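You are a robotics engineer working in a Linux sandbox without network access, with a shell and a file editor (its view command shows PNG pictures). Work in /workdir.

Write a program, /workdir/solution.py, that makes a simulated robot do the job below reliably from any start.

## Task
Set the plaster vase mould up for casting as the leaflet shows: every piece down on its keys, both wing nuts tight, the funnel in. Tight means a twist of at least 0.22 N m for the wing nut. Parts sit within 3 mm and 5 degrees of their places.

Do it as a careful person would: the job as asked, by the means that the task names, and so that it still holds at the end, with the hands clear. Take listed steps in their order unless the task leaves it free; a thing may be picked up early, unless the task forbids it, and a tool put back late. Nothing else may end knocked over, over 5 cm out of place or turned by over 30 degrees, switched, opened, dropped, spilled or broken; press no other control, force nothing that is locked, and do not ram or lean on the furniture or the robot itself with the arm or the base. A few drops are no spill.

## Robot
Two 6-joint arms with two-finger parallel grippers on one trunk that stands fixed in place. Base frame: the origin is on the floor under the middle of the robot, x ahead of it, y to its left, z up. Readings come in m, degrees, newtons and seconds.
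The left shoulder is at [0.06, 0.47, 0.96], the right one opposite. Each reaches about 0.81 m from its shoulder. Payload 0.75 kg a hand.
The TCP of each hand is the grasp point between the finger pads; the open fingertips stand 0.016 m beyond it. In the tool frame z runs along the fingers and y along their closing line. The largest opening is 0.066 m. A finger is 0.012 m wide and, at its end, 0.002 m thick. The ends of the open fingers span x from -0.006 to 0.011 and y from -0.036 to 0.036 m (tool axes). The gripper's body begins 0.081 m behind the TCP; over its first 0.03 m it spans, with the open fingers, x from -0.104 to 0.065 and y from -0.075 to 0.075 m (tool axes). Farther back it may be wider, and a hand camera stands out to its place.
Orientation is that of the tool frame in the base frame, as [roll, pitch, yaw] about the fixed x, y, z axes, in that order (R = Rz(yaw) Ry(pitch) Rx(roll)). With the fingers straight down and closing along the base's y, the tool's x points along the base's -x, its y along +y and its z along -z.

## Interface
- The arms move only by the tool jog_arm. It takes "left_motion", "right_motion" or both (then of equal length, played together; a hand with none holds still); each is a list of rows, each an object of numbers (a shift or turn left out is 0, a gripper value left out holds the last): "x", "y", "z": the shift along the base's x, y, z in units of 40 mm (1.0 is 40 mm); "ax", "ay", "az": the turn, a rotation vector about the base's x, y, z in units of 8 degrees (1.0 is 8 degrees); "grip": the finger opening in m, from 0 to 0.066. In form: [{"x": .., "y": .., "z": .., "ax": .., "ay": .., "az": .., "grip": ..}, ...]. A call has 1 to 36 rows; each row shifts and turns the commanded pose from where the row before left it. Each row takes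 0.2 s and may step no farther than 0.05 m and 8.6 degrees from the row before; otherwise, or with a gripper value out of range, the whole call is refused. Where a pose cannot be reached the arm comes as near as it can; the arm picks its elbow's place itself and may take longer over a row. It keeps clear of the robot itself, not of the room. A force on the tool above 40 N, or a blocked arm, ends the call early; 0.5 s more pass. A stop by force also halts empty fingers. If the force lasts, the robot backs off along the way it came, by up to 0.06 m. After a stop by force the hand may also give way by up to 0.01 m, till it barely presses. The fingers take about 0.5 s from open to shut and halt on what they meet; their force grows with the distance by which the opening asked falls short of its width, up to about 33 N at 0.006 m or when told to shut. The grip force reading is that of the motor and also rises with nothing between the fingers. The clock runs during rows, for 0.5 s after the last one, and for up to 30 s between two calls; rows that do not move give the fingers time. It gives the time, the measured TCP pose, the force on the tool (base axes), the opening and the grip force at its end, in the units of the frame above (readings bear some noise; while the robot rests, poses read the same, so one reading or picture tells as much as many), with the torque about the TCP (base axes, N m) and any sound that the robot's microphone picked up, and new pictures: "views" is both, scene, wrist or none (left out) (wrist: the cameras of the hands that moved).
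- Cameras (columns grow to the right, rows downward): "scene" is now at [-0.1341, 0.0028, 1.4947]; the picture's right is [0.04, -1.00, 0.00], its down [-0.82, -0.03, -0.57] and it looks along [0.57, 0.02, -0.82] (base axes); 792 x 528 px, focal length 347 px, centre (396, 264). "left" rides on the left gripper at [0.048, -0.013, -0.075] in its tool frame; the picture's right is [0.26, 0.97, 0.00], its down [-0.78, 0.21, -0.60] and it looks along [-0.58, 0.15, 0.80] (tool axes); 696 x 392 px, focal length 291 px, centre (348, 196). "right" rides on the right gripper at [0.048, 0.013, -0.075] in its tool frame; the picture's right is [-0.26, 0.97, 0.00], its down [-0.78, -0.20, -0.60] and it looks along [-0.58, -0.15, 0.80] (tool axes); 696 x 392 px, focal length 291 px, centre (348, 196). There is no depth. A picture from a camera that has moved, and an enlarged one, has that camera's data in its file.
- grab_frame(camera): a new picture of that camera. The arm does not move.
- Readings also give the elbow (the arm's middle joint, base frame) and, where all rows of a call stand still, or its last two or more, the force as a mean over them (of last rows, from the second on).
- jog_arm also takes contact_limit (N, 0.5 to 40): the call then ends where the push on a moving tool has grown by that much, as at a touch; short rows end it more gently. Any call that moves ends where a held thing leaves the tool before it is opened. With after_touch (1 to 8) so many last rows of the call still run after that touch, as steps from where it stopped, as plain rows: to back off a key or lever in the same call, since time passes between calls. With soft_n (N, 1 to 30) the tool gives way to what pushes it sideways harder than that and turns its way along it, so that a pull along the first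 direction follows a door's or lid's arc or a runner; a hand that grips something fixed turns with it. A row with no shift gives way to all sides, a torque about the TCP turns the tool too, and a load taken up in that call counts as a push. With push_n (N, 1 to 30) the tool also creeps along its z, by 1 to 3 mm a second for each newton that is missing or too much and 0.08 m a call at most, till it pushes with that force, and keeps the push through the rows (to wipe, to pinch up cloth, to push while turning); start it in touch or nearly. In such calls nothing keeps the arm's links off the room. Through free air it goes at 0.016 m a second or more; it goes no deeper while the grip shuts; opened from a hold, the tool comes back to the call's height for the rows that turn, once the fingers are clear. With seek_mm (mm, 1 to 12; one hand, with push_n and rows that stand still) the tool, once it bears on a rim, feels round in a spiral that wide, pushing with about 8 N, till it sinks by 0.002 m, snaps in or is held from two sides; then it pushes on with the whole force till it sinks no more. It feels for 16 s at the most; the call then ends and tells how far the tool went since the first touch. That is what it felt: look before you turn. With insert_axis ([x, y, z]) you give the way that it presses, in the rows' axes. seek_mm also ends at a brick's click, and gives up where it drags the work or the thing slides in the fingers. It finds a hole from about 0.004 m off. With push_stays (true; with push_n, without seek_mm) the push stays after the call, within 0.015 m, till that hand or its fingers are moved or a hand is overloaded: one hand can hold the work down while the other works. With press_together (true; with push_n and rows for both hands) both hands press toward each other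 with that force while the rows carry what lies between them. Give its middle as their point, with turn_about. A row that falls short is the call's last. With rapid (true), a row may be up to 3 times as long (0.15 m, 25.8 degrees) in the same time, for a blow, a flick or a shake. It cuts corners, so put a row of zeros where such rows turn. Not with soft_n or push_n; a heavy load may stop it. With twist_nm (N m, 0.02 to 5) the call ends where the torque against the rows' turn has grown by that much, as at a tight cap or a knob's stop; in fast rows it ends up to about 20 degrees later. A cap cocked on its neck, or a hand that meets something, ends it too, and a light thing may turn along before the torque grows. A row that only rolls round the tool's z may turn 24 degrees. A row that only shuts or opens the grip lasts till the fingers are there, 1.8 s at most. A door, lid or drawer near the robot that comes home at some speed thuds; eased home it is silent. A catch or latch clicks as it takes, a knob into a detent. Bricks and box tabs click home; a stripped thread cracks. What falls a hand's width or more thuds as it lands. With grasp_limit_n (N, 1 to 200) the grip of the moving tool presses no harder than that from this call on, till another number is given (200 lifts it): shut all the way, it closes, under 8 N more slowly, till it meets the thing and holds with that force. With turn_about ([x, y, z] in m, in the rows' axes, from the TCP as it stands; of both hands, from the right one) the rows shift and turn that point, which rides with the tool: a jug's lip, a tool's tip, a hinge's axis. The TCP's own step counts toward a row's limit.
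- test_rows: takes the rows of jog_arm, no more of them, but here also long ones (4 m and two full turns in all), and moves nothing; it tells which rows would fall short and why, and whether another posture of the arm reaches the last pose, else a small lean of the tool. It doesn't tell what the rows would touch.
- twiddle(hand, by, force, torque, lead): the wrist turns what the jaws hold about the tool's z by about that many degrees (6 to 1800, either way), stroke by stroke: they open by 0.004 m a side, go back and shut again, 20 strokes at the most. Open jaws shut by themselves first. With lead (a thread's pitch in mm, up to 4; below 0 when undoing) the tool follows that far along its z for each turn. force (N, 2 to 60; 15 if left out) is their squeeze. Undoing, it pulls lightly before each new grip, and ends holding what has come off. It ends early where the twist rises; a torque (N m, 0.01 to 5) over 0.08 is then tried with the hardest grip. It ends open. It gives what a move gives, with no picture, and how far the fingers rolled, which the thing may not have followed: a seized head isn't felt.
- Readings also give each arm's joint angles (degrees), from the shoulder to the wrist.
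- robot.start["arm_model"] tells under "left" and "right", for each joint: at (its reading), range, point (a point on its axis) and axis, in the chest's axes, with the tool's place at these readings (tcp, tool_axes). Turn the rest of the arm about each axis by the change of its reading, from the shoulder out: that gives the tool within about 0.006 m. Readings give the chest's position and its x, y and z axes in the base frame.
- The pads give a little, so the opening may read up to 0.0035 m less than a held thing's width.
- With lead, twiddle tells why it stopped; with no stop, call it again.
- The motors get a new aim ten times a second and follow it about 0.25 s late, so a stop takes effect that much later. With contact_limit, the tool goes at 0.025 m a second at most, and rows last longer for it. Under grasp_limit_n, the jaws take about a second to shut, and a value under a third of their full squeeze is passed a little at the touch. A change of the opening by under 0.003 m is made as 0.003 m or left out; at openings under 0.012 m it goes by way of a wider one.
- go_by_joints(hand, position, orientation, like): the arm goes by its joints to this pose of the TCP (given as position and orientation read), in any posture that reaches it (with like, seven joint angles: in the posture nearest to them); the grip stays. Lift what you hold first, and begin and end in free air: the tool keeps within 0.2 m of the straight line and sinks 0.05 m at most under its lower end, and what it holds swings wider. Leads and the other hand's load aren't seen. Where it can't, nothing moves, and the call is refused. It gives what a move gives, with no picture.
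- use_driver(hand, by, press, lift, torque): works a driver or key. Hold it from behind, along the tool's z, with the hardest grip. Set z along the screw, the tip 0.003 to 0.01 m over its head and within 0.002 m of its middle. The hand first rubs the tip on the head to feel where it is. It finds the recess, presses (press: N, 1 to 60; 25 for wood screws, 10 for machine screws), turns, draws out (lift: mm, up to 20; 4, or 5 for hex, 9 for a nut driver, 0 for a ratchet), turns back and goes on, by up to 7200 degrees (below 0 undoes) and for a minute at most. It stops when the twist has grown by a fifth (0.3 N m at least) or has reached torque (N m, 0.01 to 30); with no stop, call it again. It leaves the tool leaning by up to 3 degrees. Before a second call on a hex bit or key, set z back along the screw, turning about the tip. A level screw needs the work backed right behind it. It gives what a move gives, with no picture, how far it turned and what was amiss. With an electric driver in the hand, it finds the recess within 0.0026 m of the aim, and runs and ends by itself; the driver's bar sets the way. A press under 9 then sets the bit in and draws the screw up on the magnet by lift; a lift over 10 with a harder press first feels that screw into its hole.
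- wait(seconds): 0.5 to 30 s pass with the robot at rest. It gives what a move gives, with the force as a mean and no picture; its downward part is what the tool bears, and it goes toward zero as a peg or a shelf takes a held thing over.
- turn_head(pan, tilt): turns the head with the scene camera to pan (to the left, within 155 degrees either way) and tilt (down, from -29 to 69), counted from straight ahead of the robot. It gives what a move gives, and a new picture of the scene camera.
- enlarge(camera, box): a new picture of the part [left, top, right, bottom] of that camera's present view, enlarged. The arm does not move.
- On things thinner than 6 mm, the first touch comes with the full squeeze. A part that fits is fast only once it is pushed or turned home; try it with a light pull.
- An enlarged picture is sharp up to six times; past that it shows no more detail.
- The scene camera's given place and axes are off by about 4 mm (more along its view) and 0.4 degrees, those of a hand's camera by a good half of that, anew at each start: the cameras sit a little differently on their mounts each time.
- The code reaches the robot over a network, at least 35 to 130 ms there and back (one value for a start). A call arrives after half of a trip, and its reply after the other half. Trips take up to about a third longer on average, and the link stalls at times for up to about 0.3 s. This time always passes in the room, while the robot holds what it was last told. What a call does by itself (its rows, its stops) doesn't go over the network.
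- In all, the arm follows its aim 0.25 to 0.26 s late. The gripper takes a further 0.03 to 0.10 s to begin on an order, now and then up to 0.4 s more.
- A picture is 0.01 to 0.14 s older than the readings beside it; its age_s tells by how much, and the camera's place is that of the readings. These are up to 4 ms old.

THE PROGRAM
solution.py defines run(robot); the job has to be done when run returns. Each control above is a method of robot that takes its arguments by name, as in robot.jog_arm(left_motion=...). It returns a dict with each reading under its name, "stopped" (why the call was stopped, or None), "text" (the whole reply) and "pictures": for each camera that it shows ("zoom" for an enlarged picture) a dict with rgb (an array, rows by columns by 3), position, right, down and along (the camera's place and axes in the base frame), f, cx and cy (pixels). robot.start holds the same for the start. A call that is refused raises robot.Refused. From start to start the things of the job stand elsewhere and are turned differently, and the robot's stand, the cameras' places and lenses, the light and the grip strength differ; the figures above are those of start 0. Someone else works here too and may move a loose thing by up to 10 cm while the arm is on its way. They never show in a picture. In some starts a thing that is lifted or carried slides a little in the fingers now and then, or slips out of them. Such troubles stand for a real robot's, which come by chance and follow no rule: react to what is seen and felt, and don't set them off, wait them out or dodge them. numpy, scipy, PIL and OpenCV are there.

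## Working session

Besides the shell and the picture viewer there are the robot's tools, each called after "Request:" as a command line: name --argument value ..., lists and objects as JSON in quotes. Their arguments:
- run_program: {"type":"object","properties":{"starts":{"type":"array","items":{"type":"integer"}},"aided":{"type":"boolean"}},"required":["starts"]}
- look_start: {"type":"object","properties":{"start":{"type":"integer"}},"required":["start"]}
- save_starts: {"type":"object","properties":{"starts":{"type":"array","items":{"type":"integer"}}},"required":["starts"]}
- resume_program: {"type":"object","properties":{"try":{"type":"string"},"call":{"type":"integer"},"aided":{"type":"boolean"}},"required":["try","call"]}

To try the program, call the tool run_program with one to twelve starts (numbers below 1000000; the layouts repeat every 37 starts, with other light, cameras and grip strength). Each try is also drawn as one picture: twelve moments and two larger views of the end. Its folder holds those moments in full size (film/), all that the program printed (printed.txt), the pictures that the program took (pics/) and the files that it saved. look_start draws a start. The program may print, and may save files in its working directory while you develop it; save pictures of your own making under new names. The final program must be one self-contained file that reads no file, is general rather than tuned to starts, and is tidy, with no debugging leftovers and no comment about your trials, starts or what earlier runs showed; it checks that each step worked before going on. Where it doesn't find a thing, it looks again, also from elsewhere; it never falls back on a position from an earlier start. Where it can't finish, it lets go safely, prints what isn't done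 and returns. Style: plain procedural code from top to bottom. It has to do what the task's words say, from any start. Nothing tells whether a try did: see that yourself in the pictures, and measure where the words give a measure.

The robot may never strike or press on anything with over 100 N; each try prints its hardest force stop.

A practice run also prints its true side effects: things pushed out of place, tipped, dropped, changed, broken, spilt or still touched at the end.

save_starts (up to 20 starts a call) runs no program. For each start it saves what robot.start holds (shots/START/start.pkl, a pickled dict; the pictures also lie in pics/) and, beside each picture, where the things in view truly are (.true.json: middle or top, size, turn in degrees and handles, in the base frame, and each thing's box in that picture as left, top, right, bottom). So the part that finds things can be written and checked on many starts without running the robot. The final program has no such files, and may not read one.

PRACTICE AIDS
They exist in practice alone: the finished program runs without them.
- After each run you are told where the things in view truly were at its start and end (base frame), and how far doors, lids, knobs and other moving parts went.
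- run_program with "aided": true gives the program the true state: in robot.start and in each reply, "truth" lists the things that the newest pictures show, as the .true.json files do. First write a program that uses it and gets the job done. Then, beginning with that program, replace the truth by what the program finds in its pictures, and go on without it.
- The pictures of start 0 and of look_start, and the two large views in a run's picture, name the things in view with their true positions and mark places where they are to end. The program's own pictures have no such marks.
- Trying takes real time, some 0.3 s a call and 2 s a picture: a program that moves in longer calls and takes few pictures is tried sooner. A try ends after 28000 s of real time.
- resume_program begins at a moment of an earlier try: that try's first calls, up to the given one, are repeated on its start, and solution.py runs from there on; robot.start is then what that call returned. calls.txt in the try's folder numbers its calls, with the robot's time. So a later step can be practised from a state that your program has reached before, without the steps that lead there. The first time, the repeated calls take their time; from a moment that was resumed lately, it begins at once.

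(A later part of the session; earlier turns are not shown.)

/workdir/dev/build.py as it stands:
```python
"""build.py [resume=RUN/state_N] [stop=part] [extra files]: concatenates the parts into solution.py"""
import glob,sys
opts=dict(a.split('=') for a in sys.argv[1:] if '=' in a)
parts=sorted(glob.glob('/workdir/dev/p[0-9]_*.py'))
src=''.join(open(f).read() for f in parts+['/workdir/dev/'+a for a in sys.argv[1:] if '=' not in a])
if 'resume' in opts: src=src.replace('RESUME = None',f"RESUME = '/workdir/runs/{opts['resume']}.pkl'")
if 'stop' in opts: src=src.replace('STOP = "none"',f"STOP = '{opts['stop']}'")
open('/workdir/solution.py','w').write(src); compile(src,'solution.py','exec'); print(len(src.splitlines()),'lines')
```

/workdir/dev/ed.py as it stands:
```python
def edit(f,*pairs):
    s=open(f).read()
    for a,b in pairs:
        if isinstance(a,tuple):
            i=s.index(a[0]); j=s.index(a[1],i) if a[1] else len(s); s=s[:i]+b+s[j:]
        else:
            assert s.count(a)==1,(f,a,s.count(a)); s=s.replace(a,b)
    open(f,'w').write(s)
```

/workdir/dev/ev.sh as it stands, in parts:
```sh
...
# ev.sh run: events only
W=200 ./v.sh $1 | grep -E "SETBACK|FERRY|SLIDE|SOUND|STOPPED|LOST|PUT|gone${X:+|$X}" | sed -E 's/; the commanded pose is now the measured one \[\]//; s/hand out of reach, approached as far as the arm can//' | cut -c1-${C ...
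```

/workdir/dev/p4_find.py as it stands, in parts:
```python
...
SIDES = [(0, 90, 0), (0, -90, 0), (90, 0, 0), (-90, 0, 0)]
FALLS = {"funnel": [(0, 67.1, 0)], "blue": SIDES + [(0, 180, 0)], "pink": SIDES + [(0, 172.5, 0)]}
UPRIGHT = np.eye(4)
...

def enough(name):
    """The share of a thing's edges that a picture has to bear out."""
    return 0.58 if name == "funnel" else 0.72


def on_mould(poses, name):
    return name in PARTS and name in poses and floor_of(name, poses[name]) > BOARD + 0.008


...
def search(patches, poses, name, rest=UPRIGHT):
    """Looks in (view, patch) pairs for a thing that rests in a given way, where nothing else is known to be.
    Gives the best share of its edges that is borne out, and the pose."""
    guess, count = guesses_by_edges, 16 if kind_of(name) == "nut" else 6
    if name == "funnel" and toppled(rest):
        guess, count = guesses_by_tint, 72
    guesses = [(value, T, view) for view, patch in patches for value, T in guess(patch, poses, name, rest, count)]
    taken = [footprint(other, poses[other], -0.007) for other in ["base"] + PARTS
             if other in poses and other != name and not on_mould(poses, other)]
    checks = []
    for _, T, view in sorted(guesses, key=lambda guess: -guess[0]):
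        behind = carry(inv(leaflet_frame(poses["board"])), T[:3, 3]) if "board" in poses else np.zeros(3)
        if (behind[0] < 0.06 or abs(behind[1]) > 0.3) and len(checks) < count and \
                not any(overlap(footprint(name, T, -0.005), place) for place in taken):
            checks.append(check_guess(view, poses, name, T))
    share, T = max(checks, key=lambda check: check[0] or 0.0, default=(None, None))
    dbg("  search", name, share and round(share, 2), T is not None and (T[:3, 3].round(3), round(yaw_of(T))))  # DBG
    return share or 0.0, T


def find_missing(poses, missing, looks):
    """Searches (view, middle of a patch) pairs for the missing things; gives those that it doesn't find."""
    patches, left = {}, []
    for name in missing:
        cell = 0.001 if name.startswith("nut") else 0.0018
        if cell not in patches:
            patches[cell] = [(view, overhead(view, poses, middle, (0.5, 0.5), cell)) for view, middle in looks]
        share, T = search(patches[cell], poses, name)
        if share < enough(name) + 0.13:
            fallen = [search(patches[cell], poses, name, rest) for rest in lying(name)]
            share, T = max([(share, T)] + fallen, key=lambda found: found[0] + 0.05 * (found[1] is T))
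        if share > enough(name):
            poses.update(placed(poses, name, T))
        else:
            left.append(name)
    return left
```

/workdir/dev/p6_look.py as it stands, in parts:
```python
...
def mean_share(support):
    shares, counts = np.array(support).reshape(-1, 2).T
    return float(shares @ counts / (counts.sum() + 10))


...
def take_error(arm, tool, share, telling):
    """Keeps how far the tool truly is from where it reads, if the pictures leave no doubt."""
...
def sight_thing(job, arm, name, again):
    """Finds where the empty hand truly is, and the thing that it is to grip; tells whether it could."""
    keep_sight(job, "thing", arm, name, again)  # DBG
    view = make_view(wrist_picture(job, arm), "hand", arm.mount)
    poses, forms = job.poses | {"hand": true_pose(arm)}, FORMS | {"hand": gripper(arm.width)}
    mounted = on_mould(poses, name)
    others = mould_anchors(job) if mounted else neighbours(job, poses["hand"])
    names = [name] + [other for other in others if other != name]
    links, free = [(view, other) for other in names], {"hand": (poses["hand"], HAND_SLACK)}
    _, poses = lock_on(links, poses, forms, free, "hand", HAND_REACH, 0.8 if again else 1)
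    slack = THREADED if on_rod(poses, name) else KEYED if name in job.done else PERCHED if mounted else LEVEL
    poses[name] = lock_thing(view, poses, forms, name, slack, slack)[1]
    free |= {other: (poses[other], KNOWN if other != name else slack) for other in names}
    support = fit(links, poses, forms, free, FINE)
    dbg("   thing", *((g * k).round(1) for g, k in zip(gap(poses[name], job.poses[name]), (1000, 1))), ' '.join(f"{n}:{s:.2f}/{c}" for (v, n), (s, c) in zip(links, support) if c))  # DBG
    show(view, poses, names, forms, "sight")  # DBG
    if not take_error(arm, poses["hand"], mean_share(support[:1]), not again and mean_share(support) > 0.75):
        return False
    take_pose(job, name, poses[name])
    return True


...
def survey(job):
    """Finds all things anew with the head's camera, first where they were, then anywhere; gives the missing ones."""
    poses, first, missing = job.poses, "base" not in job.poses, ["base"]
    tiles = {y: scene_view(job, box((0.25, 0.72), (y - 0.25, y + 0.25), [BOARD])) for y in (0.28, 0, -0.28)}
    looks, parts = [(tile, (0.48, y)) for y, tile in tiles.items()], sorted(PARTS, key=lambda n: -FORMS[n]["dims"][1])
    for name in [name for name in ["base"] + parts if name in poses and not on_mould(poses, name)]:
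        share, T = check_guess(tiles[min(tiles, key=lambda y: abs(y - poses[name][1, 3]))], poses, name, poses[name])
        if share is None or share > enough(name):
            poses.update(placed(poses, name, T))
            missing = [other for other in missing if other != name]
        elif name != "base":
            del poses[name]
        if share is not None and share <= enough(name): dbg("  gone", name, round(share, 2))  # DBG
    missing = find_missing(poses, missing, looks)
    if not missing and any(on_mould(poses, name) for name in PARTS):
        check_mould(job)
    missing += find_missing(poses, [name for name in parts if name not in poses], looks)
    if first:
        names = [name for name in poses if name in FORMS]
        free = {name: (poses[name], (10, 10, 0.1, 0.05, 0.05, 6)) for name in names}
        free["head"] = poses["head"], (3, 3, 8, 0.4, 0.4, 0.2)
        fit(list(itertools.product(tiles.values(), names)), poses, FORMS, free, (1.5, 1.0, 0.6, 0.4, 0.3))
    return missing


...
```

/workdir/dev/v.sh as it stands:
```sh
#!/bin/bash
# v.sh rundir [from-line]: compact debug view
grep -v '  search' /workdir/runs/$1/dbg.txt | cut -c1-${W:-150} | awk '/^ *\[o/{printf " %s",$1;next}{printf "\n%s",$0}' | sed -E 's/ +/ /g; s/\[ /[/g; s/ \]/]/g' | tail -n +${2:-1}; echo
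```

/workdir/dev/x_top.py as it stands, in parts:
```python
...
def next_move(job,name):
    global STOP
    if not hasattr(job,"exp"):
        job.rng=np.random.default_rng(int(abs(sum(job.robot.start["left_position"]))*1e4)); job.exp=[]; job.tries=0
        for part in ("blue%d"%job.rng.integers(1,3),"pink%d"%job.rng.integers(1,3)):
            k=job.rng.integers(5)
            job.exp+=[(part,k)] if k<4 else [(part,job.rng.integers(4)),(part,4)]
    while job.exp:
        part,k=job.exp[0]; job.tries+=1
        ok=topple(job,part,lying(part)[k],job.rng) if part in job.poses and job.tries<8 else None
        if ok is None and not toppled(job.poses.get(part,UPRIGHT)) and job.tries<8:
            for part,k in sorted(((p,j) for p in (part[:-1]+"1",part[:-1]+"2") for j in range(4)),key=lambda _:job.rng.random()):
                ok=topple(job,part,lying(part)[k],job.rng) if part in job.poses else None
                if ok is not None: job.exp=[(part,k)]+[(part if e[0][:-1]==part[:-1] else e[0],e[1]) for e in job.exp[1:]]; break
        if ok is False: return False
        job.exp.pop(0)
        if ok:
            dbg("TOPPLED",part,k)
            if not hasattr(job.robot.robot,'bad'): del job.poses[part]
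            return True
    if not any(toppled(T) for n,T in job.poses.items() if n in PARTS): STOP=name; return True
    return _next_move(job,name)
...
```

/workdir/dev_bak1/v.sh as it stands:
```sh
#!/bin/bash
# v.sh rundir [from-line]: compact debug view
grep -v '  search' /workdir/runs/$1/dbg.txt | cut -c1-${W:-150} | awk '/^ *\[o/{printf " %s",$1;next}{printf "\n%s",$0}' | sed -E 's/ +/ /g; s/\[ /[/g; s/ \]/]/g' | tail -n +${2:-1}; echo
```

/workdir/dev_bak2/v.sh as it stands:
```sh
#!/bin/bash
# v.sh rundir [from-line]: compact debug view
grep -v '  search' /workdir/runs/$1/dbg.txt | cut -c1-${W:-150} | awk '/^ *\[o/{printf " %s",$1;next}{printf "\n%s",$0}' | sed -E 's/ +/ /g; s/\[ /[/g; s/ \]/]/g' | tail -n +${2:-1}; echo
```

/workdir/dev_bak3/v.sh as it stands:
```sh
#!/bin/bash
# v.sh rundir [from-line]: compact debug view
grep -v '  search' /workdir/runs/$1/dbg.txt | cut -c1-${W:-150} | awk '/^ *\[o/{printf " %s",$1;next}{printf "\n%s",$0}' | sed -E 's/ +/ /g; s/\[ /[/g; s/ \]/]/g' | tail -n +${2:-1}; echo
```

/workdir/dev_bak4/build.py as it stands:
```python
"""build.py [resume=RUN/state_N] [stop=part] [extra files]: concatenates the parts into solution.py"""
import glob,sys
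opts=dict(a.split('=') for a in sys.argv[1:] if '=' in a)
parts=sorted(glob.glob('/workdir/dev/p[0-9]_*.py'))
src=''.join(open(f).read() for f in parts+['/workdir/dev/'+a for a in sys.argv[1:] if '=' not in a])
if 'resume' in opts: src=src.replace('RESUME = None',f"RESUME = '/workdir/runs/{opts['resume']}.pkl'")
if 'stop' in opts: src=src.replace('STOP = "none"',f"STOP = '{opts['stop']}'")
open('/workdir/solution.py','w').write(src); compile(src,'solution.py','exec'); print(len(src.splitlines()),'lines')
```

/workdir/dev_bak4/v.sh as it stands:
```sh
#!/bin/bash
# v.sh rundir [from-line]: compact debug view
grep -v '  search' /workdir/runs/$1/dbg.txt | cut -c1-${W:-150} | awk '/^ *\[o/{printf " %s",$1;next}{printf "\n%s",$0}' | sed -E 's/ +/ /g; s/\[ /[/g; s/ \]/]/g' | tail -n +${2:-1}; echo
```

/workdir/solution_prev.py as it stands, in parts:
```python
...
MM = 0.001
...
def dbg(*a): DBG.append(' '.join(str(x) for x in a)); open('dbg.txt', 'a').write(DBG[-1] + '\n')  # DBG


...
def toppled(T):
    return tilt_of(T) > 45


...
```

View /tmp/a.png

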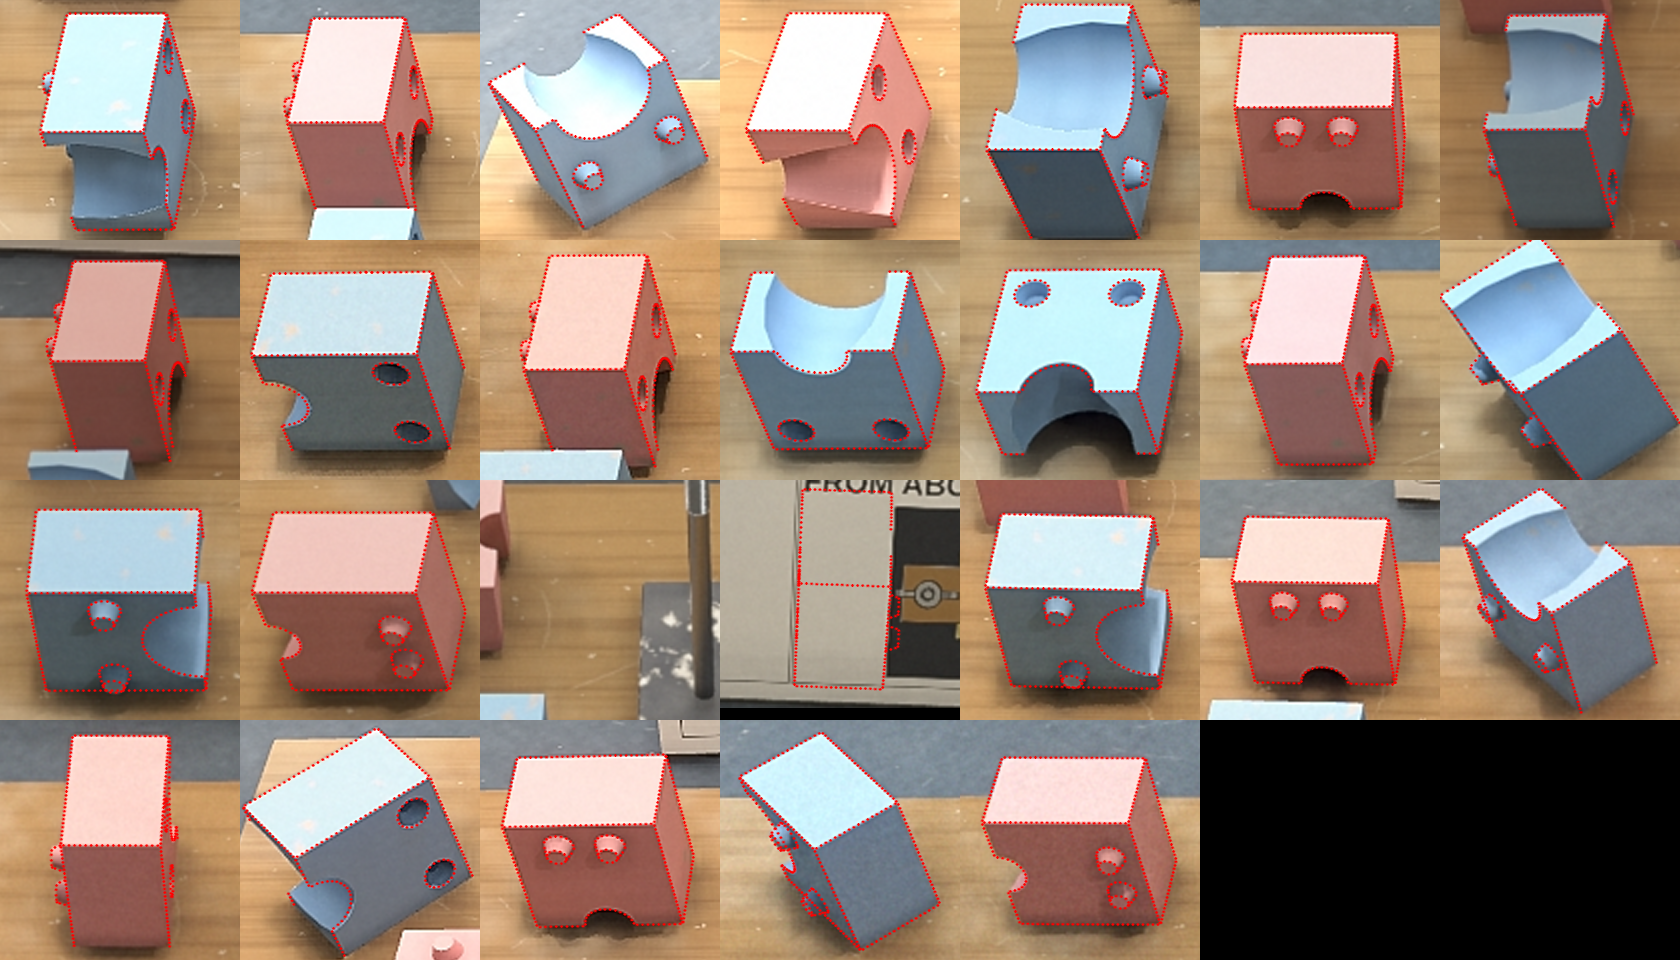

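```bash
cd /workdir/dev; cat > _e.py <<'E'
from ed import edit
edit('p4_find.py',('(0, 172.5, 0)','(0, -172.5, 0)'),
(('def enough','def on_mould'),'''def enough(name, T=UPRIGHT):
    """The share of a thing's edges that a picture has to bear out."""
    return 0.58 if name == "funnel" else 0.84 if toppled(T) else 0.72


'''),
('    return share or 0.0, T','    return (share, T) if share else (0.0, rest)'),
('        if share > enough(name):\n            poses.update(placed','        if share > enough(name, T):\n            poses.update(placed'),
('''            share, T = max([(share, T)] + fallen, key=lambda found: found[0] + 0.05 * (found[1] is T))''','''            share, T = max([(share, T)] + fallen, key=lambda found: found[0] - 0.08 * toppled(found[1]))'''),
)
edit('p6_look.py',('if share is None or share > enough(name):','if share is None or share > enough(name, T):'),
('share <= enough(name): dbg','share <= enough(name, T): dbg'),
('''    if not take_error(arm, poses["hand"], mean_share(support[:1]), not again and mean_share(support) > 0.75):''',
'''    share = mean_share(support[:1] if again or support[0][1] > 40 else support)
    if not take_error(arm, poses["hand"], share, not again and mean_share(support) > 0.75):'''),
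)
edit('x_top.py',("not hasattr(job.robot.robot,'bad')","'bad' not in vars(job.robot.robot)"))
E
python3 _e.py; python3 t_top.py 81 | tr -d "',"; W=150 ./v.sh 024_start76 | grep -B5 -A1 "SETBACK 1" | cut -c1-140;  for s in 75 80 83 85; do W=150 ./v.sh 024_start$s | grep -A22 -m1 "FERRY \(blue\|pink\)" | grep -E "FERRY|reach|grip|hold|lower|put down|gone" | tr '\n' ';' | cut -c1-600; echo; done
```

```text
81 blue1 3 [0.43 0.72 0.76 0.82 0.98 0.51] off 1 mm 0 deg
81 pink2 2 [0.52 0.75 0.75 0.95 0.75 0.48] off 1 mm 0 deg
81 pink2 0 [0.51 0.4 0.47 0.45 0.47 0.99] off 206 mm 171 deg
81 pink2 0 [0.51 0.79 0.41 0.45 0.39 0.99] off 395 mm 173 deg
 TRUTH blue [0.593, 0.418, 0.788] [0.76, 0.816] -175.0 belief off [16. 21. 30.]
 TRUTH pink [0.471, 0.379, 0.788] [0.76, 0.816] 0.0 belief off [1. -15. 29.]
FERRY bar right 1.8 [0.37 -0.194] [0. -0. 1.] 161.4
 thing [-16.3 -0.7 -0.2] [-0.1 0. 0.7] bar:0.45/247 foot:0.81/289 blue2:0.96/193 base:0.51/103 board:1.00/222 [o013]
 sight 0.43 [1.5 -3.5 -8.6] [-5.4 -0.1 1.6] off [1.5 -3.5 -8.6] [-5.4 -0.1 1.6] L
SETBACK 1 foot 194.6
CALL 90 ['foot'] missing [] 206.7
FERRY blue1 left 6.3 [0.387 0.391] [0. 0. 1.] 223.9; reach blue1 short -0.4 [0.8 -0.4 -0.4]; grip blue1 width 0.0555 32.9; hold 0.91 [0.8 0.3 -1.7] [-0.2 0.1 -0.4]; hold 0.91 [-0. 0.1 -0.] [-0.1 -0. -0.]; hold 0.91 [-0. -0. -0.] [0. -0.1 -0.]; lower over -0.6 [2.2 -1.4 -0.7] [-0.3 -0. 1.];FERRY pink1 left 5.5 [0.588 0.273] [0. 0. 1.] 274.9;

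FERRY blue1 left 44.4 [0.383 0.413] [-1. 0. 0.] 217.2; reach blue1 short -1.4 [-0.5 0.8 -1.4]; grip blue1 width 0.0552 32.8; hold 0.91 [-1.9 0.2 1.2] [-0. 2.4 -0.1]; hold 0.91 [0. 0. -0.] [-0.1 -0. -0.1]; hold 0.91 [0.1 -0. -0.] [-0. 0. -0.]; lower over 0.9 [-0.8 -0.1 0.8] [0.2 -0.1 0.2];FERRY blue1 left 4.7 [0.447 0.287] [-0. -0. 1.] 284.0;

FERRY blue1 left 7.0 [0.538 0.272] [-0. -0. 1.] 229.4; reach blue1 short -1.1 [-0. -0.4 -1.1]; grip blue1 width 0.0554 22.2; hold 0.9 [-1.9 0.2 -1.1] [-0. -0.1 -0.2]; hold 0.88 [0. 0. -0.] [-0. -0. -0.]; hold 0.87 [0. 0. -0.] [-0. 0.1 -0.]; lower over 0.2 [0.5 -0.8 0.1] [-0.1 -0.3 0.1];FERRY pink1 left 6.9 [0.558 0.113] [0. 0. 1.] 280.9;

FERRY blue2 left 6.1 [0.584 0.432] [-0. 0. 1.] 228.0; reach blue2 short 0.7 [0.1 0. 0.7]; grip blue2 width 0.0556 31.9; hold 0.91 [-0.6 0.2 0.6] [-0.1 0.1 -0.1]; hold 0.91 [-0. 0. -0.] [-0.1 -0. -0.]; hold 0.9 [0. -0. 0.] [0. 0.1 0.]; lower over 0.7 [2.8 -0.2 0.5] [-0.3 -0.5 0.4];FERRY pink2 left 6.0 [0.603 0.252] [-0. -0. 1.] 278.8;
```

```bash
cd /workdir/dev; cat > x_force.py <<'E'


_next_move,_top_shift,_apart=next_move,top_shift,HOLES_APART
def top_shift(job):
    miss,shift=_top_shift(job); dbg("  miss",round(miss/MM,1))
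    return (1 if job.redone==1 and job.line_ups==0 else miss),shift
def next_move(job,name):
    global HOLES_APART
    HOLES_APART=_apart if job.redone else -1
    return _next_move(job,name)
E
X=x_force.py timeout 550 python3 t_mock.py 3 | sed -E 's/ +/ /g' | cut -c1-900; python3 build.py x_force.py
```

```text
== 3
The mould is set up.
setbacks 0 rounds 26 t 1232
46 s ['FERRY blue1 left 0.2 [0.325 0.259] [0. 0. 1.] 32', 'FERRY bar right 1.5 [ 0.385 -0.161] [0. 0. 1.] 70', 'SLIDE [0.39 0.02] 45 (array([0.39, 0.02]), 45) 115', 'SEAT foot left 3.3 183', 'SEAT blue1 left 0.2 228', 'SEAT blue2 left 0.1 268', 'SEAT pink1 left 0.4 316', 'SEAT pink2 left 0.2 360', 'SEAT top right 0.3 401', 'SEAT bar right 0.3 441', 'SEAT nut1 right 5.0 482', 'SEAT nut2 right 0.3 675', 'LINE UP left [-2.2 -0.7 0. ] 863', 'LINE UP left [-2.2 -0.7 0. ] 890', 'LINE UP left [-2.2 -0.7 0. ] 918', 'REDO [1.5 0. ] 992', 'LINE UP left [-2.2 -0.7 0. ] 1055', 'LINE UP left [-2.2 -0.7 0. ] 1083', 'LINE UP left [-2.2 -0.7 0. ] 1110', 'SEAT funnel right 1.0 1192']
2056 lines
```

Request:
run_program --starts '[111,112,113,114,115,116,117,118,119,120,121,122]' --aided true

```text
start 111: the program ran to its end; ended at 1474 s after 869 calls; force stops 0; side effects: none; picture: runs/025_start111/film.png
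truly, at the start (base frame, m): mould clamp base middle [0.53, 0.08, 0.834], turned -90.0 degrees; white mould foot middle [0.39, 0.28, 0.772], turned -90.0 degrees; blue mould half middle [0.49, 0.26, 0.781], turned -90.0 degrees; blue mould half middle [0.59, 0.36, 0.781], turned 0.0 degrees; pink mould half middle [0.59, 0.26, 0.781], turned 90.0 degrees; pink mould half middle [0.49, 0.36, 0.781], turned 0.0 degrees; yellow mould top middle [0.377, -0.235, 0.768], turned -159.0 degrees; wooden clamp bar middle [0.336, 0.045, 0.766], turned -101.0 degrees; green slip funnel middle [0.578, -0.129, 0.786], turned -4.0 degrees; wing nut middle [0.598, -0.072, 0.77], turned 29.0 degrees; wing nut middle [0.337, -0.111, 0.77], turned -37.0 degrees; mould ware board middle [0.49, 0.08, 0.763], turned -90.0 degrees
truly, at the end (base frame, m): mould clamp base middle [0.387, 0.025, 0.834], turned -96.0 degrees; white mould foot middle [0.387, 0.025, 0.786], turned -97.0 degrees; blue mould half middle [0.384, -0.003, 0.813], turned -97.0 degrees; blue mould half middle [0.39, 0.053, 0.813], turned 84.0 degrees; pink mould half middle [0.384, -0.003, 0.849], turned -96.0 degrees; pink mould half middle [0.39, 0.053, 0.849], turned 84.0 degrees; yellow mould top middle [0.386, 0.026, 0.872], turned -96.0 degrees; wooden clamp bar middle [0.386, 0.025, 0.886], turned -96.0 degrees; green slip funnel middle [0.386, 0.026, 0.894], turned -2.0 degrees; wing nut middle [0.395, 0.101, 0.902], turned 68.0 degrees; wing nut middle [0.378, -0.05, 0.902], turned -40.0 degrees
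The mould is set up.
setbacks 0 rounds 21 t 1473.8

start 112: the program ran to its end; ended at 1754 s after 1008 calls; force stops 0; side effects: none; picture: runs/025_start112/film.png
truly, at the start (base frame, m): mould clamp base middle [0.526, 0.091, 0.834], turned -90.0 degrees; white mould foot middle [0.342, 0.229, 0.772], turned -64.0 degrees; blue mould half middle [0.485, 0.27, 0.781], turned -90.0 degrees; blue mould half middle [0.584, 0.371, 0.781], turned 0.0 degrees; pink mould half middle [0.585, 0.271, 0.781], turned 90.0 degrees; pink mould half middle [0.484, 0.37, 0.781], turned 0.0 degrees; yellow mould top middle [0.585, -0.206, 0.768], turned -3.0 degrees; wooden clamp bar middle [0.334, 0.017, 0.766], turned -98.0 degrees; green slip funnel middle [0.597, -0.062, 0.786], turned -77.0 degrees; wing nut middle [0.427, -0.095, 0.77], turned 151.0 degrees; wing nut middle [0.473, -0.211, 0.77], turned -8.0 degrees; mould ware board middle [0.486, 0.09, 0.763], turned -90.0 degrees
truly, at the end (base frame, m): mould clamp base middle [0.403, 0.037, 0.834], turned -97.0 degrees; white mould foot middle [0.403, 0.037, 0.786], turned -97.0 degrees; blue mould half middle [0.399, 0.009, 0.813], turned -97.0 degrees; blue mould half middle [0.406, 0.065, 0.813], turned 82.0 degrees; pink mould half middle [0.399, 0.009, 0.849], turned -97.0 degrees; pink mould half middle [0.405, 0.065, 0.849], turned 83.0 degrees; yellow mould top middle [0.403, 0.037, 0.872], turned 83.0 degrees; wooden clamp bar middle [0.404, 0.036, 0.886], turned -97.0 degrees; green slip funnel middle [0.403, 0.036, 0.894], turned -9.0 degrees; wing nut middle [0.412, 0.113, 0.902], turned 121.0 degrees; wing nut middle [0.394, -0.038, 0.902], turned 26.0 degrees
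The mould is set up.
setbacks 1 rounds 26 t 1753.8

start 113: the program ran to its end; ended at 1675 s after 989 calls; force stops 0; side effects: none; picture: runs/025_start113/film.png
truly, at the start (base frame, m): mould clamp base middle [0.53, 0.08, 0.834], turned -90.0 degrees; white mould foot middle [0.367, 0.248, 0.772], turned 87.0 degrees; blue mould half middle [0.49, 0.26, 0.781], turned -90.0 degrees; blue mould half middle [0.59, 0.36, 0.781], turned 0.0 degrees; pink mould half middle [0.59, 0.26, 0.781], turned 90.0 degrees; pink mould half middle [0.49, 0.36, 0.781], turned 0.0 degrees; yellow mould top middle [0.636, -0.18, 0.768], turned -178.0 degrees; wooden clamp bar middle [0.39, 0.08, 0.766], turned -90.0 degrees; green slip funnel middle [0.432, -0.143, 0.786], turned 59.0 degrees; wing nut middle [0.541, -0.215, 0.77], turned 87.0 degrees; wing nut middle [0.441, -0.209, 0.77], turned -148.0 degrees; mould ware board middle [0.49, 0.08, 0.763], turned -90.0 degrees
truly, at the end (base frame, m): mould clamp base middle [0.403, 0.042, 0.834], turned -87.0 degrees; white mould foot middle [0.404, 0.042, 0.786], turned 93.0 degrees; blue mould half middle [0.406, 0.014, 0.813], turned -87.0 degrees; blue mould half middle [0.403, 0.07, 0.813], turned 93.0 degrees; pink mould half middle [0.406, 0.014, 0.849], turned -88.0 degrees; pink mould half middle [0.403, 0.071, 0.849], turned 93.0 degrees; yellow mould top middle [0.404, 0.042, 0.872], turned -87.0 degrees; wooden clamp bar middle [0.402, 0.042, 0.886], turned -87.0 degrees; green slip funnel middle [0.403, 0.042, 0.894], turned 90.0 degrees; wing nut middle [0.407, -0.033, 0.902], turned 91.0 degrees; wing nut middle [0.4, 0.118, 0.902], turned 127.0 degrees
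The mould is set up.
setbacks 0 rounds 23 t 1674.4

start 114: the program ran to its end; ended at 1717 s after 941 calls; force stops 0; side effects: none; picture: runs/025_start114/film.png
truly, at the start (base frame, m): mould clamp base middle [0.469, -0.032, 0.834], turned -15.0 degrees; white mould foot middle [0.324, 0.138, 0.772], turned -90.0 degrees; blue mould half middle [0.424, 0.118, 0.781], turned -90.0 degrees; blue mould half middle [0.523, 0.219, 0.781], turned 0.0 degrees; pink mould half middle [0.524, 0.119, 0.781], turned 90.0 degrees; pink mould half middle [0.423, 0.218, 0.781], turned 0.0 degrees; yellow mould top middle [0.521, -0.359, 0.768], turned 134.0 degrees; wooden clamp bar middle [0.325, -0.062, 0.766], turned -90.0 degrees; green slip funnel middle [0.339, -0.393, 0.786], turned -174.0 degrees; wing nut middle [0.28, -0.357, 0.77], turned -107.0 degrees; wing nut middle [0.414, -0.359, 0.77], turned -105.0 degrees; mould ware board middle [0.425, -0.062, 0.763], turned -90.0 degrees; mould leaflet middle [0.737, -0.022, 0.883], turned -90.0 degrees
truly, at the end (base frame, m): mould clamp base middle [0.368, 0.038, 0.834], turned 52.0 degrees; white mould foot middle [0.368, 0.038, 0.786], turned -128.0 degrees; blue mould half middle [0.385, 0.061, 0.813], turned 53.0 degrees; blue mould half middle [0.35, 0.016, 0.813], turned -128.0 degrees; pink mould half middle [0.351, 0.016, 0.849], turned -128.0 degrees; pink mould half middle [0.385, 0.061, 0.849], turned 52.0 degrees; yellow mould top middle [0.369, 0.039, 0.872], turned -127.0 degrees; wooden clamp bar middle [0.368, 0.039, 0.886], turned -128.0 degrees; green slip funnel middle [0.369, 0.039, 0.894], turned -111.0 degrees; wing nut middle [0.414, 0.098, 0.902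], turned 147.0 degrees; wing nut middle [0.321, -0.022, 0.902], turned -137.0 degrees
The mould is set up.
setbacks 3 rounds 25 t 1716.0

start 115: the program ran to its end; ended at 2176 s after 1309 calls; force stops 0; side effects: none; picture: runs/025_start115/film.png
truly, at the start (base frame, m): mould clamp base middle [0.53, 0.08, 0.834], turned -90.0 degrees; white mould foot middle [0.39, 0.28, 0.772], turned -90.0 degrees; blue mould half middle [0.49, 0.26, 0.781], turned -90.0 degrees; blue mould half middle [0.59, 0.36, 0.781], turned 0.0 degrees; pink mould half middle [0.59, 0.26, 0.781], turned 90.0 degrees; pink mould half middle [0.49, 0.36, 0.781], turned 0.0 degrees; yellow mould top middle [0.59, -0.12, 0.768], turned -90.0 degrees; wooden clamp bar middle [0.39, 0.08, 0.766], turned -90.0 degrees; green slip funnel middle [0.32, 0.044, 0.776], turned 51.0 degrees; wing nut middle [0.379, -0.166, 0.77], turned -27.0 degrees; wing nut middle [0.444, -0.227, 0.77], turned -22.0 degrees; mould ware board middle [0.49, 0.08, 0.763], turned -90.0 degrees
truly, at the end (base frame, m): mould clamp base middle [0.439, 0.032, 0.834], turned -87.0 degrees; white mould foot middle [0.439, 0.032, 0.786], turned -88.0 degrees; blue mould half middle [0.441, 0.003, 0.813], turned -88.0 degrees; blue mould half middle [0.439, 0.06, 0.813], turned 93.0 degrees; pink mould half middle [0.441, 0.003, 0.849], turned -88.0 degrees; pink mould half middle [0.439, 0.06, 0.849], turned 93.0 degrees; yellow mould top middle [0.439, 0.032, 0.872], turned -88.0 degrees; wooden clamp bar middle [0.438, 0.032, 0.886], turned -87.0 degrees; green slip funnel middle [0.439, 0.032, 0.894], turned 63.0 degrees; wing nut middle [0.436, 0.108, 0.902], turned 33.0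 degrees; wing nut middle [0.443, -0.044, 0.902], turned -77.0 degrees
The mould is set up.
setbacks 4 rounds 25 t 2175.6

start 116: the program ran to its end; ended at 2307 s after 1365 calls; force stops 0; side effects: none; picture: runs/025_start116/film.png
truly, at the start (base frame, m): mould clamp base middle [0.434, 0.064, 0.834], turned -90.0 degrees; white mould foot middle [0.307, 0.375, 0.772], turned 85.0 degrees; blue mould half middle [0.428, 0.26, 0.781], turned -90.0 degrees; blue mould half middle [0.527, 0.36, 0.781], turned 0.0 degrees; pink mould half middle [0.528, 0.261, 0.781], turned 90.0 degrees; pink mould half middle [0.427, 0.36, 0.781], turned 0.0 degrees; yellow mould top middle [0.441, -0.217, 0.768], turned 172.0 degrees; wooden clamp bar middle [0.298, 0.108, 0.766], turned -95.0 degrees; green slip funnel middle [0.426, -0.087, 0.786], turned 31.0 degrees; wing nut middle [0.523, -0.074, 0.77], turned 145.0 degrees; wing nut middle [0.337, -0.057, 0.77], turned 149.0 degrees; mould ware board middle [0.428, 0.08, 0.763], turned -90.0 degrees; mould leaflet middle [0.721, 0.099, 0.883], turned -88.0 degrees
truly, at the end (base frame, m): mould clamp base middle [0.365, 0.096, 0.834], turned -90.0 degrees; white mould foot middle [0.366, 0.095, 0.786], turned 90.0 degrees; blue mould half middle [0.366, 0.067, 0.813], turned -90.0 degrees; blue mould half middle [0.366, 0.123, 0.813], turned 90.0 degrees; pink mould half middle [0.366, 0.067, 0.849], turned -90.0 degrees; pink mould half middle [0.367, 0.124, 0.849], turned 90.0 degrees; yellow mould top middle [0.366, 0.096, 0.872], turned -90.0 degrees; wooden clamp bar middle [0.364, 0.096, 0.886], turned -90.0 degrees; green slip funnel middle [0.365, 0.096, 0.894], turned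 50.0 degrees; wing nut middle [0.365, 0.02, 0.902], turned 177.0 degrees; wing nut middle [0.365, 0.172, 0.902], turned 82.0 degrees
The mould is set up.
setbacks 6 rounds 34 t 2306.4

start 117: the program ran to its end; ended at 1444 s after 842 calls; force stops 0; side effects: none; picture: runs/025_start117/film.png
truly, at the start (base frame, m): mould clamp base middle [0.515, 0.108, 0.834], turned -90.0 degrees; white mould foot middle [0.335, 0.276, 0.772], turned -62.0 degrees; blue mould half middle [0.477, 0.288, 0.781], turned -90.0 degrees; blue mould half middle [0.577, 0.388, 0.781], turned 0.0 degrees; pink mould half middle [0.577, 0.288, 0.781], turned 90.0 degrees; pink mould half middle [0.477, 0.389, 0.781], turned 0.0 degrees; yellow mould top middle [0.558, -0.194, 0.768], turned 12.0 degrees; wooden clamp bar middle [0.422, -0.097, 0.766], turned 87.0 degrees; green slip funnel middle [0.317, -0.085, 0.786], turned 75.0 degrees; wing nut middle [0.343, -0.199, 0.77], turned -158.0 degrees; wing nut middle [0.372, 0.017, 0.77], turned 108.0 degrees; mould ware board middle [0.475, 0.109, 0.763], turned -90.0 degrees; mould leaflet middle [0.779, 0.168, 0.883], turned -92.0 degrees
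truly, at the end (base frame, m): mould clamp base middle [0.429, 0.138, 0.834], turned -133.0 degrees; white mould foot middle [0.43, 0.138, 0.786], turned -134.0 degrees; blue mould half middle [0.411, 0.118, 0.813], turned -133.0 degrees; blue mould half middle [0.45, 0.158, 0.813], turned 47.0 degrees; pink mould half middle [0.411, 0.118, 0.849], turned -134.0 degrees; pink mould half middle [0.45, 0.158, 0.849], turned 47.0 degrees; yellow mould top middle [0.43, 0.138, 0.872], turned 47.0 degrees; wooden clamp bar middle [0.43, 0.138, 0.886], turned 47.0 degrees; green slip funnel middle [0.43, 0.138, 0.894], turned 77.0 degrees; wing nut middle [0.378, 0.082, 0.902], turned -103.0 degrees; wing nut middle [0.481, 0.193, 0.902], turned 144.0 degrees
The mould is set up.
setbacks 2 rounds 21 t 1443.5

start 118: the program ran to its end; ended at 1560 s after 900 calls; force stops 0; side effects: none; picture: runs/025_start118/film.png
truly, at the start (base frame, m): mould clamp base middle [0.475, -0.056, 0.834], turned -90.0 degrees; white mould foot middle [0.328, 0.191, 0.772], turned 89.0 degrees; blue mould half middle [0.434, 0.123, 0.781], turned -90.0 degrees; blue mould half middle [0.534, 0.224, 0.781], turned 0.0 degrees; pink mould half middle [0.534, 0.124, 0.781], turned 90.0 degrees; pink mould half middle [0.434, 0.223, 0.781], turned 0.0 degrees; yellow mould top middle [0.56, -0.336, 0.768], turned 86.0 degrees; wooden clamp bar middle [0.335, -0.033, 0.766], turned 121.0 degrees; green slip funnel middle [0.446, -0.316, 0.786], turned -14.0 degrees; wing nut middle [0.572, -0.162, 0.77], turned 129.0 degrees; wing nut middle [0.569, -0.091, 0.77], turned -157.0 degrees; mould ware board middle [0.435, -0.057, 0.763], turned -90.0 degrees
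truly, at the end (base frame, m): mould clamp base middle [0.35, -0.026, 0.834], turned -99.0 degrees; white mould foot middle [0.351, -0.026, 0.786], turned 81.0 degrees; blue mould half middle [0.346, -0.053, 0.813], turned -99.0 degrees; blue mould half middle [0.356, 0.002, 0.813], turned 81.0 degrees; pink mould half middle [0.356, 0.002, 0.849], turned 81.0 degrees; pink mould half middle [0.347, -0.053, 0.849], turned -99.0 degrees; yellow mould top middle [0.351, -0.026, 0.872], turned 81.0 degrees; wooden clamp bar middle [0.351, -0.026, 0.886], turned 81.0 degrees; green slip funnel middle [0.351, -0.026, 0.894], turned 3.0 degrees; wing nut middle [0.339, -0.101, 0.902], turned 120.0 degrees; wing nut middle [0.362, 0.049, 0.902], turned -103.0 degrees
The mould is set up.
setbacks 2 rounds 23 t 1559.2

start 119: the program ran to its end; ended at 1413 s after 818 calls; force stops 3, the hardest at 56 N; side effects: none; picture: runs/025_start119/film.png
truly, at the start (base frame, m): mould clamp base middle [0.478, 0.008, 0.834], turned 96.0 degrees; white mould foot middle [0.358, 0.321, 0.772], turned 158.0 degrees; blue mould half middle [0.485, 0.201, 0.781], turned -91.0 degrees; blue mould half middle [0.587, 0.299, 0.781], turned -1.0 degrees; pink mould half middle [0.585, 0.199, 0.781], turned 89.0 degrees; pink mould half middle [0.487, 0.301, 0.781], turned -1.0 degrees; yellow mould top middle [0.576, -0.181, 0.768], turned -91.0 degrees; wooden clamp bar middle [0.357, 0.104, 0.766], turned -95.0 degrees; green slip funnel middle [0.411, -0.147, 0.786], turned 34.0 degrees; wing nut middle [0.322, -0.236, 0.77], turned 120.0 degrees; wing nut middle [0.495, -0.251, 0.77], turned -13.0 degrees; mould ware board middle [0.48, 0.021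, 0.763], turned -91.0 degrees
truly, at the end (base frame, m): mould clamp base middle [0.392, 0.042, 0.834], turned 87.0 degrees; white mould foot middle [0.393, 0.041, 0.786], turned 87.0 degrees; blue mould half middle [0.391, 0.013, 0.813], turned -93.0 degrees; blue mould half middle [0.394, 0.069, 0.813], turned 87.0 degrees; pink mould half middle [0.391, 0.013, 0.849], turned -93.0 degrees; pink mould half middle [0.395, 0.069, 0.849], turned 87.0 degrees; yellow mould top middle [0.393, 0.042, 0.872], turned -93.0 degrees; wooden clamp bar middle [0.392, 0.041, 0.886], turned -93.0 degrees; green slip funnel middle [0.411, -0.146, 0.786], turned 34.0 degrees; wing nut middle [0.363, -0.159, 0.77], turned -77.0 degrees; wing nut middle [0.495, -0.25, 0.77], turned -13.0 degrees
Not done: nut1, nut2, funnel.
setbacks 14 rounds 24 t 1412.8

start 120: the program ran to its end; ended at 1468 s after 834 calls; force stops 0; side effects: none; picture: runs/025_start120/film.png
truly, at the start (base frame, m): mould clamp base middle [0.48, -0.07, 0.834], turned -90.0 degrees; white mould foot middle [0.322, 0.141, 0.772], turned 101.0 degrees; blue mould half middle [0.44, 0.11, 0.781], turned -90.0 degrees; blue mould half middle [0.54, 0.21, 0.781], turned 0.0 degrees; pink mould half middle [0.54, 0.11, 0.781], turned 90.0 degrees; pink mould half middle [0.44, 0.21, 0.781], turned 0.0 degrees; yellow mould top middle [0.342, -0.393, 0.768], turned -172.0 degrees; wooden clamp bar middle [0.328, -0.058, 0.766], turned -56.0 degrees; green slip funnel middle [0.453, -0.394, 0.786], turned -163.0 degrees; wing nut middle [0.296, -0.321, 0.77], turned -41.0 degrees; wing nut middle [0.385, -0.213, 0.77], turned -164.0 degrees; mould ware board middle [0.44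, -0.07, 0.763], turned -90.0 degrees; mould leaflet middle [0.737, -0.03, 0.883], turned -94.0 degrees
truly, at the end (base frame, m): mould clamp base middle [0.343, -0.027, 0.834], turned -90.0 degrees; white mould foot middle [0.343, -0.027, 0.786], turned -91.0 degrees; blue mould half middle [0.342, -0.056, 0.813], turned -90.0 degrees; blue mould half middle [0.344, 0.001, 0.813], turned 89.0 degrees; pink mould half middle [0.344, 0.001, 0.849], turned 89.0 degrees; pink mould half middle [0.343, -0.055, 0.849], turned -90.0 degrees; yellow mould top middle [0.343, -0.027, 0.872], turned -91.0 degrees; wooden clamp bar middle [0.342, -0.027, 0.886], turned -91.0 degrees; green slip funnel middle [0.343, -0.026, 0.894], turned -138.0 degrees; wing nut middle [0.343, -0.103, 0.902], turned 96.0 degrees; wing nut middle [0.343, 0.049, 0.902], turned -139.0 degrees
The mould is set up.
setbacks 1 rounds 21 t 1467.4

start 121: the program ran to its end; ended at 1473 s after 858 calls; force stops 0; side effects: none; picture: runs/025_start121/film.png
truly, at the start (base frame, m): mould clamp base middle [0.471, 0.04, 0.834], turned -90.0 degrees; white mould foot middle [0.286, 0.264, 0.772], turned 78.0 degrees; blue mould half middle [0.429, 0.219, 0.781], turned -90.0 degrees; blue mould half middle [0.529, 0.32, 0.781], turned 0.0 degrees; pink mould half middle [0.529, 0.22, 0.781], turned 90.0 degrees; pink mould half middle [0.429, 0.319, 0.781], turned 0.0 degrees; yellow mould top middle [0.522, -0.258, 0.768], turned -103.0 degrees; wooden clamp bar middle [0.358, 0.055, 0.766], turned 89.0 degrees; green slip funnel middle [0.605, -0.228, 0.776], turned 18.0 degrees; wing nut middle [0.291, 0.054, 0.77], turned 160.0 degrees; wing nut middle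 [0.289, -0.138, 0.77], turned 110.0 degrees; mould ware board middle [0.431, 0.04, 0.763], turned -90.0 degrees; mould leaflet middle [0.715, 0.046, 0.883], turned -88.0 degrees
truly, at the end (base frame, m): mould clamp base middle [0.431, 0.017, 0.834], turned -93.0 degrees; white mould foot middle [0.431, 0.018, 0.786], turned 87.0 degrees; blue mould half middle [0.43, -0.011, 0.813], turned -93.0 degrees; blue mould half middle [0.433, 0.046, 0.813], turned 87.0 degrees; pink mould half middle [0.429, -0.011, 0.849], turned -93.0 degrees; pink mould half middle [0.432, 0.046, 0.849], turned 87.0 degrees; yellow mould top middle [0.43, 0.018, 0.872], turned -93.0 degrees; wooden clamp bar middle [0.43, 0.017, 0.886], turned 87.0 degrees; green slip funnel middle [0.43, 0.017, 0.894], turned 10.0 degrees; wing nut middle [0.435, 0.093, 0.902], turned 123.0 degrees; wing nut middle [0.427, -0.058, 0.902], turned 77.0 degrees
The mould is set up.
setbacks 0 rounds 20 t 1472.5

start 122: the program ran to its end; ended at 1609 s after 909 calls; force stops 0; side effects: none; picture: runs/025_start122/film.png
truly, at the start (base frame, m): mould clamp base middle [0.526, 0.096, 0.834], turned -90.0 degrees; white mould foot middle [0.389, 0.427, 0.772], turned -94.0 degrees; blue mould half middle [0.487, 0.276, 0.781], turned -90.0 degrees; blue mould half middle [0.588, 0.376, 0.781], turned 0.0 degrees; pink mould half middle [0.587, 0.276, 0.781], turned 90.0 degrees; pink mould half middle [0.488, 0.376, 0.781], turned 0.0 degrees; yellow mould top middle [0.349, -0.223, 0.768], turned -66.0 degrees; wooden clamp bar middle [0.386, 0.097, 0.766], turned -90.0 degrees; green slip funnel middle [0.467, -0.077, 0.786], turned 134.0 degrees; wing nut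 middle [0.538, -0.183, 0.77], turned -179.0 degrees; wing nut middle [0.466, -0.215, 0.77], turned 170.0 degrees; mould ware board middle [0.486, 0.096, 0.763], turned -90.0 degrees
truly, at the end (base frame, m): mould clamp base middle [0.39, 0.062, 0.834], turned -89.0 degrees; white mould foot middle [0.391, 0.061, 0.786], turned -89.0 degrees; blue mould half middle [0.392, 0.033, 0.813], turned -89.0 degrees; blue mould half middle [0.391, 0.089, 0.813], turned 91.0 degrees; pink mould half middle [0.392, 0.033, 0.849], turned -89.0 degrees; pink mould half middle [0.391, 0.089, 0.849], turned 92.0 degrees; yellow mould top middle [0.391, 0.061, 0.872], turned -89.0 degrees; wooden clamp bar middle [0.389, 0.061, 0.886], turned -90.0 degrees; green slip funnel middle [0.39, 0.061, 0.894], turned -130.0 degrees; wing nut middle [0.389, 0.138, 0.902], turned -105.0 degrees; wing nut middle [0.391, -0.014, 0.902], turned -119.0 degrees
The mould is set up.
setbacks 1 rounds 23 t 1608.7
```

```bash
cd /workdir/dev; rm -rf ../dev_bak5; cp -r ../dev ../dev_bak5; for s in 111 112 113 114 115 116 117 118 120 121 122; do echo -n "== $s: "; grep -E "  miss|LINE UP|REDO|SETBACK|PUT|LOST|STOPPED|SOUND|SEAT funnel" ../runs/025_start$s/dbg.txt | sed -E 's/ +/ /g; s/\[ /[/g; s/ \]/]/g; s/ [0-9]+\.[0-9]$//; s/LINE UP (l|r)[a-z]*/LU/; s/SETBACK [0-9]+/SB/; s/ -?0\.\]/]/; s/STOPPED.*the held thing left.*/slip/; s/SEAT funnel.*/fun/; s/LOST ([a-z0-9]+).*/LOST \1/' | cut -c1-110 | tr '\n' ';'; grep "firm .*bar" ../runs/025_start$s/dbg.txt | tail -1 | sed -E 's/ +/ /g'; done; grep -E "  miss" ../runs/025_start111/dbg.txt | head -3
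```

```text
== 111:  miss;REDO [0.3 0.2]; miss; miss;LU [-0.4 -0.4]; miss;fun; firm top:1.00[-1.5 0.4] bar:0.96[-1.5 0.3]
== 112: SB pink2; miss; miss;LU [2. 2.]; miss; miss;LU [1.7 0.6]; miss; miss;LU [1.3 0.6];REDO [-0.4]; miss; miss;LU [0.4 -0.1]; miss; miss;LU [1.4 -0.2]; miss; miss;LU [1.4 -0.3];fun; firm top:0.95[-1.2 -0.6] bar:0.96[-0.6 -0.6]
== 113:  miss; miss;LU [-1.8 -1.5]; miss;REDO [2. 0.4]; miss; miss;LU [-2.1 -0.6]; miss; miss;LU [-1.9 -0.6]; miss; miss;LU [-1.5 -0.5];fun; firm top:0.99[-0.5 -0.5] bar:0.98[-1.7 -0.8]
== 114: SB foot;slip;SB blue2;LOST blue2;slip;SB pink2;LOST pink2; miss;REDO [0.2 -0.2]; miss; miss;LU [-0.3 0.1]; miss;fun; firm top:0.99[-0.5 0.7] bar:0.95[-0.7 0.7]
== 115: slip;SB foot;LOST bar;SB nut1;PUT BACK nut1;SB nut1;PUT BACK nut1;SB nut1;PUT BACK nut1; miss; miss;LU [-0.4 -1.9]; miss;REDO [1.6 -0.3]; miss; miss;LU [-1.7 0.8]; miss;fun; firm top:0.99[-1. 0.3] bar:0.98[-1.9 0.6]
== 116:  miss;REDO [1.5 0.7]; miss; miss;LU [-1.6 -1.1]; miss; miss;LU [-1.5 -0.6]; miss; miss;LU [-1.3 -0.7];REDO [1.7 0.5]; miss; miss;LU [-1.7 -0.5]; miss; miss;LU [-1.5 -0.5]; miss; miss;LU [-1.6 -0.5];fun;SB funnel;PUT BACK funnel;fun;SB funnel;PUT BACK funnel;fun;SB funnel;PUT BACK funnel;fun;SB funnel;PUT BACK funnel;fun;SB funnel;PUT BACK funnel;fun;SB funnel;PUT BACK funnel;fun; firm top:0.97[-0.7 0.1] bar:0.92[-2. -0.4]
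== 117: slip;SB bar;LOST bar;SB nut1; miss;REDO [0.3 -0.2]; miss; miss;LU [-0.5 0.2]; miss;fun; firm top:0.99[-0.1 1. ] bar:0.97[-0.1 1.1]
== 118: SB blue2;SB nut2; miss;REDO [0.5 0.5]; miss; miss;LU [-0.8 -0.9]; miss;fun; firm top:1.00[-0.2 0.3] bar:0.97[-0.7 -0. ]
== 120: slip;SB top;LOST top; miss;REDO [0.2 -0.3]; miss; miss;LU [-0.4 0.4]; miss;fun; firm top:0.99[-1.3 0.8] bar:0.90[-1.5 1.1]
== 121:  miss;REDO [1.1 0.5]; miss; miss;LU [-1.4 -0.8]; miss;fun; firm top:1.00[-1.5 0.2] bar:0.94[-1.8 -0.5]
== 122:  miss; miss;LU [-1.8 -0.3]; miss;REDO [1.8 0.1]; miss; miss;LU [-1.9 -0.3]; miss;fun;slip;SB funnel;PUT BACK funnel;LOST funnel;fun; firm top:1.00[-0.3 -0.1] bar:0.94[-1.3 -0.5]
  miss 0.3
  miss 0.4
  miss 0.4
```

```bash
cd /workdir/dev; W=200 ./v.sh 025_start119 | grep -E "^(SEAT|FERRY|SLIDE|SETBACK|STOPPED|LOST|PUT|SOUND)" | sed -E 's/; the commanded pose is now the measured one//' | cut -c1-150 | head -60
```

```text
FERRY bar left 2.3 [0.523 0.39] [0. -0. 1.] 51.0
SLIDE [0.39 0.05] 86 (array([0.39, 0.05]), 86) 128.3
SEAT foot left 3.2 198.1
SEAT blue1 left 0.7 251.9
SEAT blue2 left 0.0 309.5
SEAT pink1 left 0.4 366.7
STOPPED 389.5 stopped in row 6 (left hand): the held thing left the tool []
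SETBACK 1 pink1 389.5
LOST pink1 [0.5811 0.2064 0.8364] 0.0 389.5
SEAT pink1 left 0.4 399.6
STOPPED 420.2 stopped in row 7 (left hand): the held thing left the tool []
SETBACK 2 pink1 420.2
LOST pink1 [0.5811 0.212 0.7916] 0.0 420.2
SEAT pink1 left 0.3 431.8
SEAT pink2 left 0.7 496.4
SEAT top right 1.1 550.7
SETBACK 3 top 562.4
SEAT top right 1.2 573.5
SEAT bar left 0.0 624.1
SEAT nut1 right 4.5 678.2
SETBACK 4 nut1 769.4
PUT BACK nut1 769.4
SEAT nut1 right 4.5 807.0
SETBACK 5 nut1 841.9
PUT BACK nut1 841.9
SEAT nut1 right 4.5 877.4
SETBACK 6 nut1 919.5
PUT BACK nut1 919.5
SEAT nut1 right 4.5 960.2
SETBACK 7 nut1 1064.1
PUT BACK nut1 1064.1
SEAT nut1 right 4.5 1108.1
SETBACK 8 nut1 1196.4
PUT BACK nut1 1196.4
STOPPED 1211.7 stopped in row 9 (right hand): the force on the tool passed its limit at 56 N (the readings are from after the stop) []
STOPPED 1214.7 stopped in row 12 (right hand): the force on the tool passed its limit at 52 N (the readings are from after the stop) []
STOPPED 1218.1 stopped in row 13 (right hand): the force on the tool passed its limit at 45 N (the readings are from after the stop) []
SEAT bar left 2.1 1230.4
SEAT nut1 right 4.8 1279.7
SETBACK 9 nut1 1290.4
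SEAT nut1 right 5.6 1300.1
SETBACK 10 nut1 1311.7
SEAT nut1 right 5.8 1322.5
SETBACK 11 nut1 1334.0
SEAT nut1 right 6.6 1343.7
SETBACK 12 nut1 1355.4
SEAT nut1 right 6.6 1366.2
SETBACK 13 nut1 1379.6
SEAT nut1 right 7.0 1391.7
SETBACK 14 nut1 1403.2
```

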